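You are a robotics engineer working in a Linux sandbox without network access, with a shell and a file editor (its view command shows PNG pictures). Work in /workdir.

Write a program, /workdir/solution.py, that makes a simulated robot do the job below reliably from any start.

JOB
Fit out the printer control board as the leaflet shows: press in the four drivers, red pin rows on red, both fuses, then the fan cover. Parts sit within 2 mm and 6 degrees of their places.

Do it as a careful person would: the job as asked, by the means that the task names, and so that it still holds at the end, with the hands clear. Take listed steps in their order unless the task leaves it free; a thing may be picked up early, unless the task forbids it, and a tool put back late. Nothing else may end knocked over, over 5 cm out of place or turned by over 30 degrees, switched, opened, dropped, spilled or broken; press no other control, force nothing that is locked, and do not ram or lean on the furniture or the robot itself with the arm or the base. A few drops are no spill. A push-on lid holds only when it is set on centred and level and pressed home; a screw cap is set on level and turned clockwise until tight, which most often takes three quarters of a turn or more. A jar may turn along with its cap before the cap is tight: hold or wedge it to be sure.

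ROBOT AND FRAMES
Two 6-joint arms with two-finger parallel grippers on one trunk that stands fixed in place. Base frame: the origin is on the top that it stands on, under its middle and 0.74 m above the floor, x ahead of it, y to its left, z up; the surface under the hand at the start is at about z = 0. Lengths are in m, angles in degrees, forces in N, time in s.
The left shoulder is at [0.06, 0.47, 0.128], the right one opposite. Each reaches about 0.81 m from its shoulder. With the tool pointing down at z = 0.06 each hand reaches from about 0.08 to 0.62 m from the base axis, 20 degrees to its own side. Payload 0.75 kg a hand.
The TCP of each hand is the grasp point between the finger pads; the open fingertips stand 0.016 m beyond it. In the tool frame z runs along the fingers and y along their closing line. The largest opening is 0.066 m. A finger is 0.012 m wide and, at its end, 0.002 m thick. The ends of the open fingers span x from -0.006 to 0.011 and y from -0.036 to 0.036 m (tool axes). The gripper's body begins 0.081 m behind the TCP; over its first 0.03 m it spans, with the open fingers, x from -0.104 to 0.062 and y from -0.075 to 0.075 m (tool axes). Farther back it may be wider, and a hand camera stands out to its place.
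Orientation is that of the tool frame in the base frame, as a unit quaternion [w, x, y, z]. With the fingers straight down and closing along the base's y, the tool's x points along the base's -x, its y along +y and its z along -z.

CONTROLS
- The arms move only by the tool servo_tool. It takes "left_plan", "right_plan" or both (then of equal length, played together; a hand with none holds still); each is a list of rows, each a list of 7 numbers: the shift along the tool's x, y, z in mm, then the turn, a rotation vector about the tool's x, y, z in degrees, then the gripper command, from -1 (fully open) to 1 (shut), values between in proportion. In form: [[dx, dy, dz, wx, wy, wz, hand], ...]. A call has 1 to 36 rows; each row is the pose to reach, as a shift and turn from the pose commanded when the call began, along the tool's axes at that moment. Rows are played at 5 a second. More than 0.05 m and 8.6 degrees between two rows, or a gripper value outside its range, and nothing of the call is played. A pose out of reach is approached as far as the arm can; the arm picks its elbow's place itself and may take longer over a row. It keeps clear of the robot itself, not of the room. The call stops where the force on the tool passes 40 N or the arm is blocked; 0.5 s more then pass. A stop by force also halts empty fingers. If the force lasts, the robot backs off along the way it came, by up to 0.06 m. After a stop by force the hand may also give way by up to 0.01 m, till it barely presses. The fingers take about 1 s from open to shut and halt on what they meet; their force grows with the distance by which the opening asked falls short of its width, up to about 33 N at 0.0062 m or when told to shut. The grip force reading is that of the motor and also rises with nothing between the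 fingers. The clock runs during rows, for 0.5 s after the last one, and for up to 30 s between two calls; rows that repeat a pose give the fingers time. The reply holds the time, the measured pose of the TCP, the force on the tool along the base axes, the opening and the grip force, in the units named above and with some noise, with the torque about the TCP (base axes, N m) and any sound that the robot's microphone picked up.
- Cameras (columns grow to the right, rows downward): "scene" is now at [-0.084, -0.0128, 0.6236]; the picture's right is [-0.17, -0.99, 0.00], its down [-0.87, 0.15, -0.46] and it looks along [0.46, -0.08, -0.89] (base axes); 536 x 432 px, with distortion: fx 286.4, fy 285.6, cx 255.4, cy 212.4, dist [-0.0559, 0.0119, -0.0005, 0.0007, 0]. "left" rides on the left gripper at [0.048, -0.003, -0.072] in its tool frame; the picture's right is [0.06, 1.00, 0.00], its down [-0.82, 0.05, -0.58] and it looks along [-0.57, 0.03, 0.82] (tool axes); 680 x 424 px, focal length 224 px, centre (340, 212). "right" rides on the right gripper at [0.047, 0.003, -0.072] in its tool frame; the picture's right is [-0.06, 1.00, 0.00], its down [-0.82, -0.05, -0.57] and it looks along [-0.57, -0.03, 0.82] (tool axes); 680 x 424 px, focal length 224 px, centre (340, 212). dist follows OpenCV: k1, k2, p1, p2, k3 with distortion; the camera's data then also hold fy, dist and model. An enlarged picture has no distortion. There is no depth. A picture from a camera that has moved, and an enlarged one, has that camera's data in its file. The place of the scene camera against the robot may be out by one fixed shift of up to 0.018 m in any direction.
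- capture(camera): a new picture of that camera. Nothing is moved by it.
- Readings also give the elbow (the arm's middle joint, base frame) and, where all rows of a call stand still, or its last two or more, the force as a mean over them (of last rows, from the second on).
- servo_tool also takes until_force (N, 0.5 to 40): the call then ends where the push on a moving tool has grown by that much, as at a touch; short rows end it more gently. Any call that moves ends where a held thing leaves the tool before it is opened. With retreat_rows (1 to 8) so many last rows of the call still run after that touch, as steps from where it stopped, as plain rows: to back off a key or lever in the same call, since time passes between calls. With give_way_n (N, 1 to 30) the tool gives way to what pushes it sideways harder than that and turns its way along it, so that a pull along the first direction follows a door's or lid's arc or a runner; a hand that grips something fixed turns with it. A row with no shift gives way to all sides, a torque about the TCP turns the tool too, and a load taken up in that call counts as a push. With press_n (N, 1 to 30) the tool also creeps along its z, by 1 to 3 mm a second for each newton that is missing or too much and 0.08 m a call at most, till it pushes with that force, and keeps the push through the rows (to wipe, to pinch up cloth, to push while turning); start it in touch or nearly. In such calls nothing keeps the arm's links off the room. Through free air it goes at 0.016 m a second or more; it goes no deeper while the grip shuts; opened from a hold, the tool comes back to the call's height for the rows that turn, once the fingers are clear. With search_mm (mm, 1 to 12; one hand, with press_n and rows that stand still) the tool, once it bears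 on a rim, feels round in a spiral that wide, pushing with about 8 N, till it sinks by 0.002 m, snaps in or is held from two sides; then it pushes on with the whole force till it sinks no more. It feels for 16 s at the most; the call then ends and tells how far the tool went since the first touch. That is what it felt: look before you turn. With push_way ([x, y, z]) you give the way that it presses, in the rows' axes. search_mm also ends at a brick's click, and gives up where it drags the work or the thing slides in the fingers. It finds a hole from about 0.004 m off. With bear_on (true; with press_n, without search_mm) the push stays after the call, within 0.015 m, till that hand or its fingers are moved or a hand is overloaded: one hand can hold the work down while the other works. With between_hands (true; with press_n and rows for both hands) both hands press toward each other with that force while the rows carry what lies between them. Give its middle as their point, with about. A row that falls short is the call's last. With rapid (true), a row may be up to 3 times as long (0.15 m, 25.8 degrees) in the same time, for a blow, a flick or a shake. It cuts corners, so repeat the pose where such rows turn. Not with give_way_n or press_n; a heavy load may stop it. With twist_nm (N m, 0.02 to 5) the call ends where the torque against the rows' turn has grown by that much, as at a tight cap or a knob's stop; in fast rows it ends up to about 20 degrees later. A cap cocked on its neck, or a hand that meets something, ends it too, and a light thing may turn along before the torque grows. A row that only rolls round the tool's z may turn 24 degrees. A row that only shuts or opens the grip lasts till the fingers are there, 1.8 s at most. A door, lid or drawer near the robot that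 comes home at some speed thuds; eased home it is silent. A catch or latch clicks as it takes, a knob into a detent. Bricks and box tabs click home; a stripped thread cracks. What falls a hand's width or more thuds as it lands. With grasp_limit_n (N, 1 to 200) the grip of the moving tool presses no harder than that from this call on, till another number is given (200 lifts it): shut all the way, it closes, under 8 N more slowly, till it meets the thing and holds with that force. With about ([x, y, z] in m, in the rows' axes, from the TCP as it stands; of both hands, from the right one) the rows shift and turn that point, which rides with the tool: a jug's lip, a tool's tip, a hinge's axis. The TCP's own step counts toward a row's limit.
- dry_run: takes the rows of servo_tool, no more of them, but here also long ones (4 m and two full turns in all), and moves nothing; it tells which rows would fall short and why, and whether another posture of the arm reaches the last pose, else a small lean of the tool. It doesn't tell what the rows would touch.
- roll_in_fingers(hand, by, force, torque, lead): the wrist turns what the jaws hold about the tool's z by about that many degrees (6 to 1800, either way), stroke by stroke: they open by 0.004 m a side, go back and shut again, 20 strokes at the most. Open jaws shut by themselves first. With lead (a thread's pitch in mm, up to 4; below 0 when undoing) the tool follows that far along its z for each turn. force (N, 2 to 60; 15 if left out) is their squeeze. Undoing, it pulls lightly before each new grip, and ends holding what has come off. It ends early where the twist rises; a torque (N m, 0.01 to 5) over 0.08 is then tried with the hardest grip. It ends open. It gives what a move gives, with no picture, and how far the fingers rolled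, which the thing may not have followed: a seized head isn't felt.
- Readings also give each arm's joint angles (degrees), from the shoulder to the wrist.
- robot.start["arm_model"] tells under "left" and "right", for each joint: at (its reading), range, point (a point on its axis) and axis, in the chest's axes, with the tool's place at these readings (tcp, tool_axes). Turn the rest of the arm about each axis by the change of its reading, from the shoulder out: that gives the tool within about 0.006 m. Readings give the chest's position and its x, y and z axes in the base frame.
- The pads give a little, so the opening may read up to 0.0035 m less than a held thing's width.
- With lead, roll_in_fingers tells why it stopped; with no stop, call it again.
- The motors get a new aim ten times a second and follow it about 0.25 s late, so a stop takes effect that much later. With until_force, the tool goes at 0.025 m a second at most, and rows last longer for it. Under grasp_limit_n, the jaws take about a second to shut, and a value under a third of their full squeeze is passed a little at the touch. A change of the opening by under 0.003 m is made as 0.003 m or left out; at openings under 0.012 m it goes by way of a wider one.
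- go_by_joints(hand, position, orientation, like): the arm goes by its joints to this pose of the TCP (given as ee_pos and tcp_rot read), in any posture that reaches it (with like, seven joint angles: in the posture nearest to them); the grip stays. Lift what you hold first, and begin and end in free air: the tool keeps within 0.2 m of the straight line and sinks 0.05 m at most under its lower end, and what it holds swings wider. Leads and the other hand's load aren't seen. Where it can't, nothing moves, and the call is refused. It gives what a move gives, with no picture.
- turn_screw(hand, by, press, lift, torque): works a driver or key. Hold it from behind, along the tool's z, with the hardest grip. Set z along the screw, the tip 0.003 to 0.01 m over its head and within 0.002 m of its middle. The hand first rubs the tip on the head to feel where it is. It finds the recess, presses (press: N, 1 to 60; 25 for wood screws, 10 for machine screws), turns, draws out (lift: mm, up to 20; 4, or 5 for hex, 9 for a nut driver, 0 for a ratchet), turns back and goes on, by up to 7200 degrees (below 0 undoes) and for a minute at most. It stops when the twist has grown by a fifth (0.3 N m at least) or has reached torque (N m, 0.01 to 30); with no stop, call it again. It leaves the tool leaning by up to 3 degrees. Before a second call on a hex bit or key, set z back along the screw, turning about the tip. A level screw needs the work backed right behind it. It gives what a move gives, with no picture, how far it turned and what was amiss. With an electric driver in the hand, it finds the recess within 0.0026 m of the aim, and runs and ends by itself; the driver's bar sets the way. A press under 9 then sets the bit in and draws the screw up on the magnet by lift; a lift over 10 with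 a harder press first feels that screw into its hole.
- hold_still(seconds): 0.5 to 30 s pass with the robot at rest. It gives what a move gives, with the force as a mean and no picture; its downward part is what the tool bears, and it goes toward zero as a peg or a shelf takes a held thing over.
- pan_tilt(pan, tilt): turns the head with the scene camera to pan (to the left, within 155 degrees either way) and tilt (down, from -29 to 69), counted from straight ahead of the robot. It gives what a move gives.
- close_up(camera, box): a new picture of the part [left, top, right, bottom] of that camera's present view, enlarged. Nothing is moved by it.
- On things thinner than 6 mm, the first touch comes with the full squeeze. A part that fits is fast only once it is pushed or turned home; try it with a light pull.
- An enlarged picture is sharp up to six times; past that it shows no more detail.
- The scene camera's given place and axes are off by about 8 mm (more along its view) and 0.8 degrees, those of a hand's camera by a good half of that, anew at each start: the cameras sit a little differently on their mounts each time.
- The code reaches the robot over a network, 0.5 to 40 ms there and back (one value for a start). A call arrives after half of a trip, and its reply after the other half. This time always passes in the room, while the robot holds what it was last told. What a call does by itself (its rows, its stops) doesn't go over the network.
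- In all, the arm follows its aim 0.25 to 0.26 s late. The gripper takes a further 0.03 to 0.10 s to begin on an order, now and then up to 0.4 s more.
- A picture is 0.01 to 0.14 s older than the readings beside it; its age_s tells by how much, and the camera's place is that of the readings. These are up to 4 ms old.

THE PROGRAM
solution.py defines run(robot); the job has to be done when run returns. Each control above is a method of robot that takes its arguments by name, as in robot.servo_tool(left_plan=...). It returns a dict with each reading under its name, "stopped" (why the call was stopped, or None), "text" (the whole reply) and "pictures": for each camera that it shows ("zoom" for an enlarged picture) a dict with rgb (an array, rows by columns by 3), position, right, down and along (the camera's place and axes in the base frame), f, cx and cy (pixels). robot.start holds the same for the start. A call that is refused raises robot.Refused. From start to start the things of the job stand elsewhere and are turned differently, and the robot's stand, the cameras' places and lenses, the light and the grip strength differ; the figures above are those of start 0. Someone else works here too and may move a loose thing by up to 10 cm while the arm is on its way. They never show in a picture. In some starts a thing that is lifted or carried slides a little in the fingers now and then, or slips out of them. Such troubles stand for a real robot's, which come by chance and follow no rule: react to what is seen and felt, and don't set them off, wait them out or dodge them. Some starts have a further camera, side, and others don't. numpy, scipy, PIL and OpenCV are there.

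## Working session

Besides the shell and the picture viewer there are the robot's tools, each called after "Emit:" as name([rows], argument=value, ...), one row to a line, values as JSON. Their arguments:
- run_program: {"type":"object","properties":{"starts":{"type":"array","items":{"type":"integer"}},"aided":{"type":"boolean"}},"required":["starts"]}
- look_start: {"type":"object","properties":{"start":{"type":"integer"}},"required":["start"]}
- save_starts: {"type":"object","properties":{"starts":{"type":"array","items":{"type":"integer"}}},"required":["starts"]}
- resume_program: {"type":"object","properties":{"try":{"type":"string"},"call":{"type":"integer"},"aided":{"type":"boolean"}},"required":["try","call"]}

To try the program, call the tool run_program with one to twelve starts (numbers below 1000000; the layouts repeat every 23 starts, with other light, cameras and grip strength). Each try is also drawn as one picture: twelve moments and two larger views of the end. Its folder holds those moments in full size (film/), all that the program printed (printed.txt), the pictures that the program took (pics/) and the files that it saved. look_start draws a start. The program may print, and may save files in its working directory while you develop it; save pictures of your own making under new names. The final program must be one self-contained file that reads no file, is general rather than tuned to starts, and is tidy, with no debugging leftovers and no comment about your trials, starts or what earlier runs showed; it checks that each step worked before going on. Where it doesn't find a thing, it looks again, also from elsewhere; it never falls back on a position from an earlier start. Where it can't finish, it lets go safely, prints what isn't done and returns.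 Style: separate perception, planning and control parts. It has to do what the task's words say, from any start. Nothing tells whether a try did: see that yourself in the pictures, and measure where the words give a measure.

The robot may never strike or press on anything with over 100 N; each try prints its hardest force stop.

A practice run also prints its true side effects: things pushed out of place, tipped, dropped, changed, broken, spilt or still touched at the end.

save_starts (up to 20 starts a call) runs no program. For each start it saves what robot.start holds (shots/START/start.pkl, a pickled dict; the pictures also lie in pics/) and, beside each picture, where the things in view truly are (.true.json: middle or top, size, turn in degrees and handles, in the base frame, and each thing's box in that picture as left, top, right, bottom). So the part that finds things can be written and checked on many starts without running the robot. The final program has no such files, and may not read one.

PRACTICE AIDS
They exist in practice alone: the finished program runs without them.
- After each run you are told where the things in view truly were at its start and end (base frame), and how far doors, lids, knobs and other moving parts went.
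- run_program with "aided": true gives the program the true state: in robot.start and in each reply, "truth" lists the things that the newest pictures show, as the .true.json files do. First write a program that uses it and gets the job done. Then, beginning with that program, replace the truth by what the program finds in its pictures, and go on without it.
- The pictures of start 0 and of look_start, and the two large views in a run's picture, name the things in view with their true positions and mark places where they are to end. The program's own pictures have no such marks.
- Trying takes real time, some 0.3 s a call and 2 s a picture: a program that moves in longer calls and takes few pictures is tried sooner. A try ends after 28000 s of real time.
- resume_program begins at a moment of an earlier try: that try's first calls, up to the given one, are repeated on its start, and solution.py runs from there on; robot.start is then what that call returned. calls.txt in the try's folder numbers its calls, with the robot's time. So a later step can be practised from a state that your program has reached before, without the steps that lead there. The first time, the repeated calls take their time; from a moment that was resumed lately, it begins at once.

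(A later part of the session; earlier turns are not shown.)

View /workdir/v/b.png

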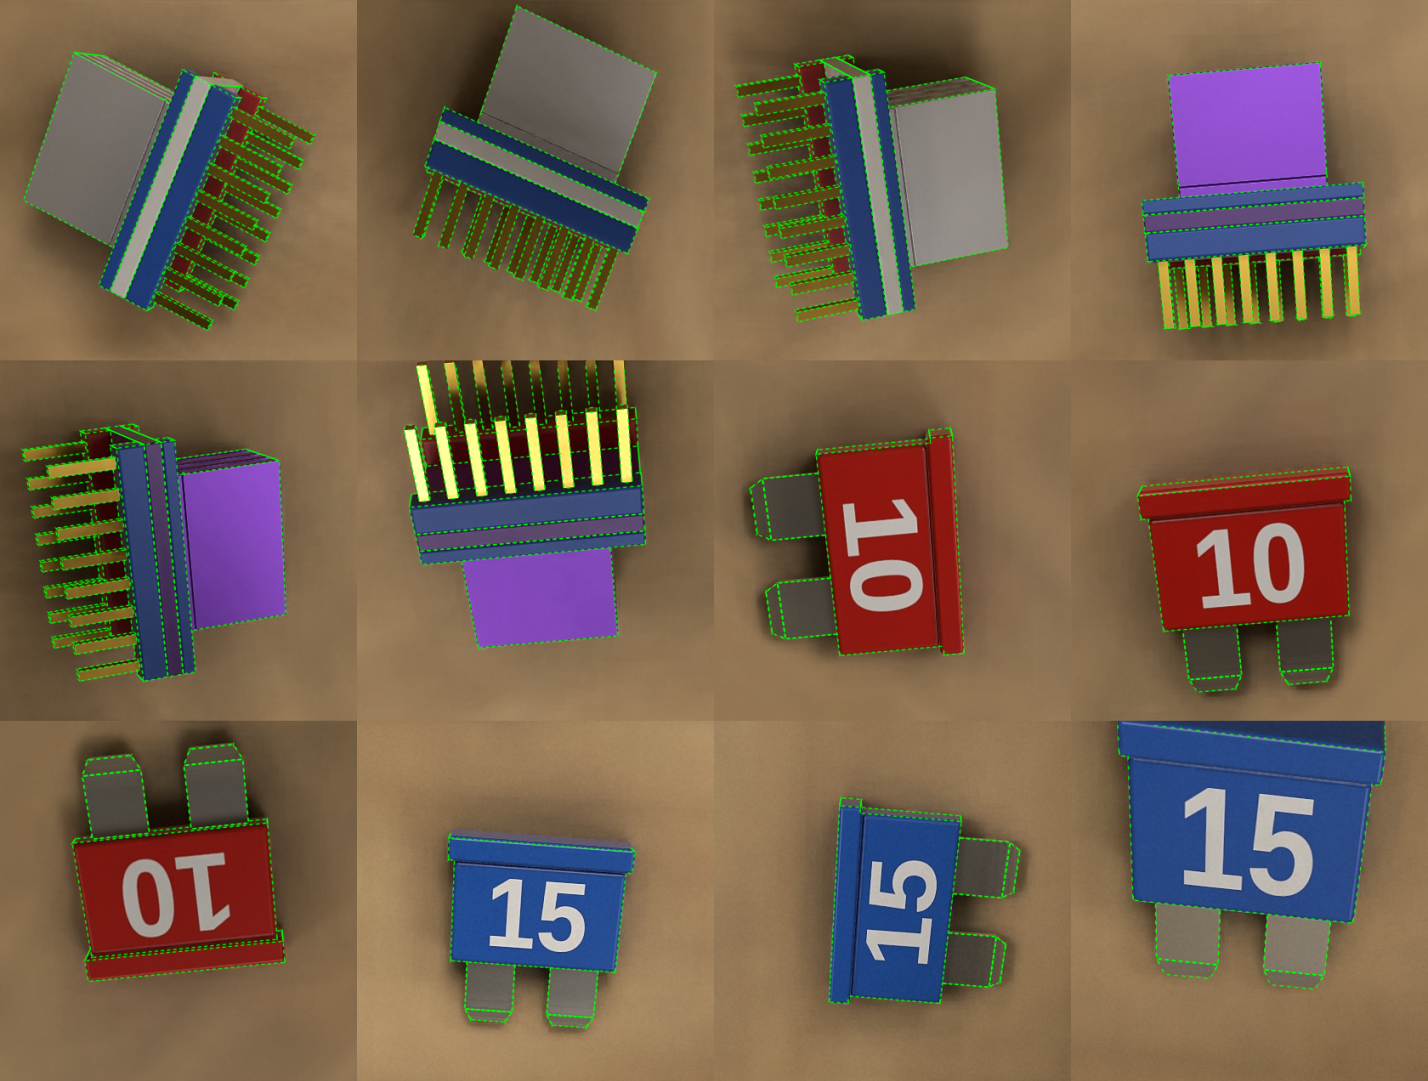

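```bash
cd /workdir; ls -la . src exp tools data runs v | head -120; ls /tmp/*.py /tmp/*.pkl
```

```text
.:
total 56
drwxr-xr-x 11 agent agent 4096 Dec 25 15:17 .
drwxr-xr-x 22 root  root  4096 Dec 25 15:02 ..
drwxr-xr-x  2 agent agent 4096 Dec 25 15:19 data
drwxr-xr-x  2 agent agent 4096 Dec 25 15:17 exp
drwxr-xr-x  2 agent agent 4096 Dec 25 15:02 pics
drwxr-xr-x 10 agent agent 4096 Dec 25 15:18 runs
drwxr-xr-x 25 agent agent 4096 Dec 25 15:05 shots
-rw-r--r--  1 agent agent 9264 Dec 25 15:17 solution.py
drwxr-xr-x  2 agent agent 4096 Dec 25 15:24 src
drwxr-xr-x  3 agent agent 4096 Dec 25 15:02 start0
drwxr-xr-x  2 agent agent 4096 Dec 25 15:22 tools
drwxr-xr-x  2 agent agent 4096 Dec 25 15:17 v

data:
total 133556
drwxr-xr-x  2 agent agent     4096 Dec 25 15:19 .
drwxr-xr-x 11 agent agent     4096 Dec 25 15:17 ..
-rw-r--r--  1 agent agent 79625798 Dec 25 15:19 board0.pkl
-rw-r--r--  1 agent agent 57126702 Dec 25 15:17 views0.pkl

exp:
total 28
drwxr-xr-x  2 agent agent 4096 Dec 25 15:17 .
drwxr-xr-x 11 agent agent 4096 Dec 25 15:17 ..
-rw-r--r--  1 agent agent 2456 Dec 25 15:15 common.py
-rw-r--r--  1 agent agent  716 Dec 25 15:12 joints.py
-rw-r--r--  1 agent agent 1257 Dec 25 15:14 joints2.py
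-rw-r--r--  1 agent agent 1536 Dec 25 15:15 views.py
-rw-r--r--  1 agent agent 1518 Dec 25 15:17 views2.py

runs:
total 40
drwxr-xr-x 10 agent agent 4096 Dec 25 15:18 .
drwxr-xr-x 11 agent agent 4096 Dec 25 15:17 ..
drwxr-xr-x  3 agent agent 4096 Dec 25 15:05 003_start1
drwxr-xr-x  4 agent agent 4096 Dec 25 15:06 004_start0
drwxr-xr-x  4 agent agent 4096 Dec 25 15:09 005_start0
drwxr-xr-x  4 agent agent 4096 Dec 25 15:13 006_start1
drwxr-xr-x  4 agent agent 4096 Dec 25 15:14 007_start2
drwxr-xr-x  4 agent agent 4096 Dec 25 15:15 008_start2
drwxr-xr-x  4 agent agent 4096 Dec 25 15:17 009_start0
drwxr-xr-x  4 agent agent 4096 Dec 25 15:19 010_start0

src:
total 32
drwxr-xr-x  2 agent agent  4096 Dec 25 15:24 .
drwxr-xr-x 11 agent agent  4096 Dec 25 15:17 ..
-rw-r--r--  1 agent agent  5290 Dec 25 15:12 a_geometry.py
-rw-r--r--  1 agent agent 14523 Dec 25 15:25 b_vision.py

tools:
total 20
drwxr-xr-x  2 agent agent 4096 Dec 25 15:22 .
drwxr-xr-x 11 agent agent 4096 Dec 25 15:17 ..
-rw-r--r--  1 agent agent 2077 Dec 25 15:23 ba.py
-rw-r--r--  1 agent agent  991 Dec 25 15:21 lib.py
-rw-r--r--  1 agent agent  726 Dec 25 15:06 mont.py

v:
total 4652
drwxr-xr-x  2 agent agent    4096 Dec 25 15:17 .
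drwxr-xr-x 11 agent agent    4096 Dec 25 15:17 ..
-rw-r--r--  1 agent agent 1149382 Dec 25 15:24 a.png
-rw-r--r--  1 agent agent 1801283 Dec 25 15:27 b.png
-rw-r--r--  1 agent agent 1799648 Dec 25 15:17 c.png
/tmp/board.py
/tmp/fplaces.pkl
/tmp/kin.py
/tmp/parts.py
/tmp/places.pkl
/tmp/places2.pkl
/tmp/places3.pkl
/tmp/t.py
```

```bash
cd /workdir; cat src/a_geometry.py; cat src/b_vision.py
```

```text
import itertools
import math
from dataclasses import dataclass, field

import cv2
import numpy as np
from scipy import ndimage
from scipy.spatial.transform import Rotation

MM = 1e-3
X, Y, Z = np.eye(3)


# ======================================================================================
# Geometry: poses are 4x4 matrices, lengths are in metres, angles in radians
# ======================================================================================

def unit(v):
    v = np.asarray(v, float)
    return v / (np.linalg.norm(v, axis=-1, keepdims=True) + 1e-12)


def rot(vector):
    """The rotation matrix of a rotation vector."""
    return cv2.Rodrigues(np.asarray(vector, float).reshape(3, 1))[0]


def turn(axis, degrees):
    return rot(unit(axis) * math.radians(degrees))


def rotvec(matrix):
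    return Rotation.from_matrix(matrix[:3, :3]).as_rotvec()


def pose(rotation=None, position=(0, 0, 0)):
    out = np.eye(4)
    if rotation is not None:
        out[:3, :3] = rotation
    out[:3, 3] = position
    return out


def shifted(frame, shift):
    return pose(frame[:3, :3], frame[:3, 3] + shift)


def inverse(frame):
    return pose(frame[:3, :3].T, -frame[:3, :3].T @ frame[:3, 3])


def apply(frame, points):
    return np.asarray(points) @ frame[:3, :3].T + frame[:3, 3]


def blend(a, b, share):
    """The pose that lies a share of the straight way from a to b."""
    return pose(a[:3, :3] @ rot(share * rotvec(inverse(a) @ b)), a[:3, 3] + share * (b[:3, 3] - a[:3, 3]))


def gap(a, b):
    """Distance (m) and angle (degrees) between two poses."""
    return float(np.linalg.norm(a[:3, 3] - b[:3, 3])), math.degrees(np.linalg.norm(rotvec(inverse(a) @ b)))


def angle_between(a, b):
    return math.degrees(math.acos(np.clip(unit(a) @ unit(b), -1, 1)))


def align(a, b):
    """The least rotation that takes direction a to direction b."""
    return turn(np.cross(a, b), angle_between(a, b))


def axes_from(y, z):
    """Right-handed axes with this z, and y as near to the given one as may be."""
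    z = unit(z)
    x = unit(np.cross(y, z))
    return np.column_stack([x, np.cross(z, x), z])


def wrap(angle):
    return (angle + math.pi) % (2 * math.pi) - math.pi


class Kinematics:
    """One arm: waist, shoulder, elbow, forearm roll, wrist pitch and wrist roll."""

    USED = [0, 1, 3, 4, 5, 6]

    def __init__(self, model, chest):
        points = np.array(model["point"])[self.USED] + chest
        axes = np.array(model["axis"])[self.USED]
        tcp = np.array(model["tcp"]) + chest
        self.shoulder = points[1]
        self.upper, self.fore, self.tool = (np.linalg.norm(a - b) for a, b in (
            (points[2], points[1]), (points[4], points[2]), (tcp, points[4])))
        self.signs = np.sign([axes[0, 2], 1, 1, axes[3] @ (points[4] - points[2]), 1, axes[5] @ (tcp - points[4])])
        at = self.from_reading(model["at"])
        outward = np.array([math.cos(at[0]), math.sin(at[0]), 0])
        self.crank = math.atan2((points[2] - points[1]) @ outward, points[2, 2] - points[1, 2]) - at[1]
        self.limits = np.sort(np.radians(np.array(model["range"])[self.USED]) * self.signs[:, None], axis=1)

    def from_reading(self, degrees):
        return np.radians(np.array(degrees)[self.USED]) * self.signs

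    def to_reading(self, q):
        return np.insert(np.degrees(q * self.signs), 2, 0.0).tolist()

    def chain(self, q):
        """The tool's pose, with a point on each joint's axis and the axes."""
        waist = rot(Z * q[0])
        elbow = self.shoulder + self.upper * (waist @ rot(Y * (q[1] + self.crank)))[:, 2]
        fore = waist @ rot(Y * (q[1] + q[2]))
        wrist = elbow + self.fore * fore[:, 2]
        rolled = fore @ rot(Z * q[3])
        tool = rolled @ rot(Y * q[4]) @ rot(Z * q[5])
        points = np.array([self.shoulder, self.shoulder, elbow, wrist, wrist, wrist])
        axes = np.array([Z, waist[:, 1], waist[:, 1], fore[:, 2], rolled[:, 1], tool[:, 2]])
        return pose(tool, wrist + self.tool * tool[:, 2]), points, axes

    def forward(self, q):
        return self.chain(q)[0]

    def jacobian(self, q):
        tool, points, axes = self.chain(q)
        return np.vstack([np.cross(axes, tool[:3, 3] - points).T, axes.T])

    def solve(self, tool, margin=0.0):
        """Joint angles for a tool pose (elbow up, wrist bent down), or None where there are none."""
        reach = tool[:3, 3] - self.tool * tool[:3, 2] - self.shoulder
        span = np.linalg.norm(reach)
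        bend = (span ** 2 - self.upper ** 2 - self.fore ** 2) / (2 * self.upper * self.fore)
        if abs(bend) >= 1:
            return None
        bend = math.acos(bend)
        lean = math.atan2(math.hypot(reach[0], reach[1]), reach[2]) - math.atan2(
            self.fore * math.sin(bend), self.upper + self.fore * math.cos(bend))
        heading = math.atan2(reach[1], reach[0])
        rest = (rot(Z * heading) @ rot(Y * (lean + bend))).T @ tool[:3, :3]
        q = np.array([heading, lean - self.crank, bend + self.crank, math.atan2(rest[1, 2], rest[0, 2]),
                      math.acos(np.clip(rest[2, 2], -1, 1)), math.atan2(rest[2, 1], -rest[2, 0])])
        inside = np.all(q > self.limits[:, 0] + margin) and np.all(q < self.limits[:, 1] - margin)
        return q if inside else None


# ======================================================================================
# Perception: colours, block models and their fit to pictures
# ======================================================================================

TABLE_TINT = np.array([1.0, 0.83, 0.60], np.float32)    # the wood under white light

# name: hue, its tolerance (degrees), ranges of saturation and of brightness (the table's is 1)
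MATERIALS = {
    "table": (33, 14, (0.27, 0.62), (0.13, 3.0)),
    "red": (0, 14, (0.42, 1.1), (0.13, 3.0)),
    "blue": (219, 17, (0.42, 1.1), (0.20, 3.0)),
    "green": (132, 28, (0.33, 1.1), (0.13, 3.0)),
    "purple": (275, 28, (0.28, 1.1), (0.14, 3.0)),
    "white": (0, 999, (-1.0, 0.21), (0.33, 3.0)),
    "metal": (0, 999, (-1.0, 0.23), (0.20, 3.0)),
    "gold": (45, 14, (0.60, 1.1), (0.15, 3.0)),
    "dark": (0, 999, (-1.0, 1.1), (-1.0, 0.40)),
    "finger": (0, 999, (-1.0, 1.1), (-1.0, 0.42)),
}
MATERIAL_INDEX = {name: i for i, name in enumerate(MATERIALS)}


def soft_within(values, low, high, softness):
    return np.clip(np.minimum(values - low, high - values) / softness + 0.5, 0, 1)


class Picture:
    """A picture of a hand camera; white holds the channel values of white that is as bright as the table."""

    def __init__(self, data, white):
        self.rgb = data["rgb"].astype(np.float32) / white
        self.f = data["f"]
        self.centre = np.array([data["cx"], data["cy"]]) - 0.5
        self.size = np.array(self.rgb.shape[1::-1])
        self._maps = {}
        self._hsv = None

    def project(self, points):
        return points[..., :2] / np.maximum(points[..., 2:], 1e-4) * self.f + self.centre

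    def rays(self, pixels):
        flat = (np.asarray(pixels, float) - self.centre) / self.f
        return np.concatenate([flat, np.ones_like(flat[..., :1])], axis=-1)

    def holds(self, pixels, margin=0):
        return np.all((pixels >= margin) & (pixels <= self.size - 1 - margin), axis=-1)

    def likeness(self, material):
        """For each pixel, from 0 to 1, how much it looks like the material."""
        if material not in self._maps:
            if self._hsv is None:
                self._hsv = cv2.split(cv2.cvtColor(cv2.GaussianBlur(self.rgb, (0, 0), 0.7) + 0.015, cv2.COLOR_RGB2HSV))
            hue, saturation, value = self._hsv
            centre, tolerance, saturations, values = MATERIALS[material]
            self._maps[material] = (soft_within((hue - centre + 180) % 360 - 180, -tolerance, tolerance, 10)
                                    * soft_within(saturation, *saturations, 0.10)
                                    * soft_within(value, *values, 0.08)).astype(np.float32)
        return self._maps[material]


def sample(image, pixels):
    """The image's values at fractional pixels, given as rows x columns x 2."""
    pixels = pixels.astype(np.float32)
    return cv2.remap(image, pixels[..., 0], pixels[..., 1], cv2.INTER_LINEAR, borderMode=cv2.BORDER_REPLICATE)


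class Shape:
    """A rigid thing made of blocks: (material, x range, y range, z range) in mm.

    Two more ranges give x and y at the second z, for a block that tapers. A material that ends
    in "?" takes up room, but its edges are not looked for.
    """

    FACES = [(0, 3, 1, 2), (4, 7, 6, 5), (0, 5, 4, 1), (2, 7, 3, 6), (0, 6, 2, 4), (1, 7, 5, 3)]
    EDGES = [(a, a | bit) for bit in (1, 2, 4) for a in range(8) if not a & bit]

    def __init__(self, blocks, spacing):
        self.materials = [block[0].rstrip("?") for block in blocks]
        self.kinds = np.array([MATERIAL_INDEX[name] for name in self.materials] + [-1])
        self.blocks = np.array([self.block_corners(*block[1:]) for block in blocks]) * MM
        self.corners = self.blocks.reshape(-1, 3)
        self.middle = (self.corners.min(0) + self.corners.max(0)) / 2
        self.radius = np.linalg.norm(self.corners - self.middle, axis=1).max()
        quads = self.blocks[:, self.FACES] / MM
        normals = unit(np.cross(quads[:, :, 1] - quads[:, :, 0], quads[:, :, 3] - quads[:, :, 2]))
        normals *= np.sign(np.sum(normals * (quads.mean(2) - quads.mean((1, 2))[:, None]), -1, keepdims=True))
        self.normals = normals.transpose(1, 0, 2).astype(np.float32)
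        self.offsets = np.sum(normals * quads.mean(2), -1).T * MM
        spots = [(index, a, b, (step + 0.5) / count)
                 for index, block in enumerate(blocks) if not block[0].endswith("?") for a, b in self.EDGES
                 for count in [int(np.linalg.norm(self.blocks[index, a] - self.blocks[index, b]) / spacing / MM + 0.4)]
                 for step in range(count)]
        self.owners, self.starts, self.ends, self.shares = map(np.array, zip(*spots))
        spans = self.blocks[self.owners, self.ends] - self.blocks[self.owners, self.starts]
        self.edge_points = self.blocks[self.owners, self.starts] + self.shares[:, None] * spans
        self.directions = unit(spans)

    @staticmethod
    def block_corners(xs, ys, zs, far_xs=None, far_ys=None):
        levels = ((xs, ys), (far_xs or xs, far_ys or ys))
        return [(levels[k][0][i], levels[k][1][j], zs[k]) for i in (0, 1) for j in (0, 1) for k in (0, 1)]

    def cast(self, place, rays):
        """Depth, block (-1 for none) and face that camera rays meet, with the shape at a place."""
        origin = -place[:3, :3].T @ place[:3, 3]
        rates = (rays @ place[:3, :3]).astype(np.float32) @ self.normals.transpose(0, 2, 1) + np.float32(1e-9)
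        depths = (self.offsets - self.normals @ origin).astype(np.float32)[:, None] / rates
        entries = np.where(rates < 0, depths, np.float32(-1))
        near = entries.max(0)
        near[(near > np.where(rates < 0, np.float32(9), depths).min(0)) | (near < 0)] = np.inf
        block = near.argmin(1)
        rows = np.arange(len(rays))
        depth = near[rows, block]
        return depth, np.where(np.isfinite(depth), block, -1), entries[:, rows, block].argmax(0)

    def hides(self, place, points):
        """Which of these points (camera frame) the shape stands in front of."""
        return self.cast(place, points)[0] < 0.995


@dataclass
class Edges:
    """Points on the edges of a shape that a picture should show, with the materials on their two sides."""
    picture: Picture
    index: np.ndarray
    before: np.ndarray
    after: np.ndarray


def edge_lines(shape, place, picture, index):
    points = apply(place, shape.edge_points[index])
    pixels = picture.project(points)
    along = unit(picture.project(points + 0.1 * MM * shape.directions[index] @ place[:3, :3].T) - pixels)
    return points, pixels, np.column_stack([-along[:, 1], along[:, 0]])


def visible_edges(shape, place, picture, hidden=None):
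    index = np.arange(len(shape.edge_points))
    points, pixels, normals = edge_lines(shape, place, picture, index)
    keep = picture.holds(pixels, 5) & (points[:, 2] > 0.01)
    if hidden is not None:
        keep[keep] = ~hidden(points[keep])
    index, points, pixels, normals = index[keep], points[keep], pixels[keep], normals[keep]
    side = normals * (0.06 * MM * picture.f / points[:, 2:])
    depth_a, block_a, face_a = shape.cast(place, picture.rays(pixels - side))
    depth_b, block_b, face_b = shape.cast(place, picture.rays(pixels + side))
    before, after = shape.kinds[block_a], shape.kinds[block_b]
    in_front = np.abs(np.minimum(depth_a, depth_b) - points[:, 2]) < 0.5 * MM
    own = (block_a == shape.owners[index]) | (block_b == shape.owners[index])
    stepped = np.maximum(depth_a, depth_b) > points[:, 2] + 2 * MM
    keep = in_front & own & ((before != after) | (face_a != face_b) | stepped)
    return Edges(picture, index[keep], before[keep], after[keep])


def find_edges(shape, place, edges, reach, sharp):
    """Looks across each edge for the step between its two materials or, if sharp, for the steepest change.

    Returns for each edge point where the step lies, the normal and a weight from 0 to 1.
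    """
    picture = edges.picture
    points, pixels, normals = edge_lines(shape, place, picture, edges.index)
    stride = np.maximum(reach * picture.f / points[:, 2] / 8, 0.5)
    steps = np.arange(-11, 12)
    track = pixels[:, None] + normals[:, None] * (stride[:, None] * steps)[..., None]
    sides = np.zeros((2,) + track.shape[:2], np.float32)
    for material in set(shape.materials):
        kind = MATERIAL_INDEX[material]
        for values, kinds in zip(sides, (edges.before, edges.after)):
            if np.any(kinds == kind):
                values[kinds == kind] = sample(picture.likeness(material), track[kinds == kind])
    plain = [(kinds < 0) | (kinds == MATERIAL_INDEX["dark"]) for kinds in (edges.before, edges.after)]
    for this, other in ((0, 1), (1, 0)):
        rows = plain[this] & ~plain[other]
        sides[this][rows] = 1 - sides[other][rows]
    contrast = sides[0] - sides[1]
    response = np.clip(sum(contrast[:, 3 - k:20 - k] - contrast[:, 3 + k:20 + k] for k in (1, 2, 3)) / 5, 0, 1)
    if sharp:
        colours = np.sqrt(np.maximum(sample(picture.rgb, track), 0) + 0.02)
        change = np.linalg.norm(colours[:, 4:21] - colours[:, 2:19], axis=2)
        fitting = np.where((edges.before == edges.after)[:, None], 0.5 * sides[0][:, 3:20], 0.15 + response)
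        response = change / (change.max(1, keepdims=True) + 0.06) * np.minimum(fitting, 1)
    best = (response * (1 - 0.5 * (steps[3:20] / 8) ** 2)).argmax(1).clip(1, 15)
    rows = np.arange(len(best))
    left, top, right = (response[rows, best + k] for k in (-1, 0, 1))
    fraction = np.clip((right - left) / (2 * np.maximum(2 * top - left - right, 1e-3)), -0.5, 0.5)
    return pixels + normals * ((best - 8 + fraction) * stride)[:, None], normals, top


@dataclass
class Fit:
    """A shape's pose in the camera's frame, the share of its edges that were found there and their count."""
    place: np.ndarray
    quality: float = 0.0
    count: int = 0
    information: np.ndarray = None


def fit_shape(shape, place, pictures, reaches, hidden=None, trust=(20 * MM, 15.0)):
    """Moves a shape from a guessed place until its edges lie on those in pictures of one camera pose.

    reaches are the search distances (m) of the rounds; trust is how far (m, degrees) the guess may be off.
    """
    guess, result = place, Fit(place)
    prior = np.diag([trust[0] ** -2] * 3 + [math.radians(trust[1]) ** -2] * 3)
    for reach in reaches:
        views = [visible_edges(shape, place, picture, hidden) for picture in pictures]
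        views = [edges for edges in views if len(edges.index) >= 6]
        if not views:
            return Fit(place)
        found = [find_edges(shape, place, edges, reach, reach <= 0.6 * MM) for edges in views]
        local = np.vstack([shape.edge_points[edges.index] for edges in views])
        targets = np.vstack([edges.picture.rays(f[0])[:, :2] for edges, f in zip(views, found)])
        normals, weights = np.vstack([f[1] for f in found]), np.concatenate([f[2] for f in found])
        pixel = np.concatenate([np.full(len(edges.index), 1 / edges.picture.f) for edges in views])
        for scale in (0.6, 0.35, 0.2, 0.2):
            points = apply(place, local)
            pivot = apply(place, shape.middle)
            flat = points[:, :2] / points[:, 2:]
            misses = np.sum((targets - flat) * normals, 1) * points[:, 2]
            spread = np.maximum(scale * reach, 0.6 * pixel * points[:, 2])
            gradient = np.column_stack([normals, -np.sum(flat * normals, 1)])
            jacobian = np.hstack([gradient, np.cross(points - pivot, gradient)])
            strength = weights / (1 + (misses / spread) ** 2) ** 2 / (3 * spread) ** 2
            information = jacobian.T @ (jacobian * strength[:, None])
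            strayed = np.concatenate([pivot - apply(guess, shape.middle), rotvec(place[:3, :3] @ guess[:3, :3].T)])
            step = np.linalg.solve(information + prior, jacobian.T @ (strength * misses) - prior @ strayed)
            rotation = rot(step[3:])
            place = pose(rotation, pivot + step[:3] - rotation @ pivot) @ place
        outline = np.concatenate([edges.before != edges.after for edges in views])
        agreed = np.minimum(weights * 2, 1) * (np.abs(misses) < 2 * spread)
        result = Fit(place, float(agreed[outline].mean()) if outline.any() else 0.0, int(agreed.sum()), information)
    return result


def scan(shape, places, picture, cell, leeway):
    """Slides the shape's coloured silhouette, at each of some places, over the picture by up to leeway (m).

    Returns (score, place) pairs, the best first. A score is the area (mm^2) that fits less that which does not.
    """
    depth = apply(places[0], shape.middle)[2]
    zoom = min(depth / (cell * picture.f), 1.0)
    pad = int((leeway + 2 * shape.radius) * picture.f * zoom / depth) + 2
    size = np.maximum(np.round(picture.size * zoom).astype(int), 1)
    zoom = size / picture.size
    gains = {}
    for material in set(shape.materials) - {"dark"}:
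        gain = picture.likeness(material) - 0.35 - 0.25 * picture.likeness("table") + 0.2 * picture.likeness("dark")
        gains[MATERIAL_INDEX[material]] = np.pad(cv2.resize(gain, tuple(size), interpolation=cv2.INTER_AREA), pad)
    slack = int(leeway * picture.f * zoom[0] / depth) + 1
    results = []
    for place in places:
        corners = (picture.project(apply(place, shape.corners)) + 0.5) * zoom - 0.5
        low = np.maximum(np.floor(corners.min(0)).astype(int), slack - pad)
        high = np.minimum(np.ceil(corners.max(0)).astype(int) + 1, size + pad - slack)
        if np.any(high <= low):
            continue
        grid = np.stack(np.meshgrid(np.arange(low[0], high[0]), np.arange(low[1], high[1])), axis=-1)
        kinds = shape.kinds[shape.cast(place, picture.rays((grid.reshape(-1, 2) + 0.5) / zoom - 0.5))[1]]
        window = tuple(slice(low[i] + pad - slack, high[i] + pad + slack) for i in (1, 0))
        total = sum(cv2.matchTemplate(gain[window], (kinds == kind).reshape(grid.shape[:2]).astype(np.float32),
                                      cv2.TM_CCORR) for kind, gain in gains.items())
        row, column = np.unravel_index(total.argmax(), total.shape)
        middle = apply(place, shape.middle)
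        moved = picture.rays(picture.project(middle) + (np.array([column, row]) - slack) / zoom) * middle[2]
        area = (middle[2] / (picture.f * zoom[0] * MM)) ** 2
        results.append((float(total[row, column]) * area, shifted(place, moved - middle)))
    return sorted(results, key=lambda result: -result[0])
```

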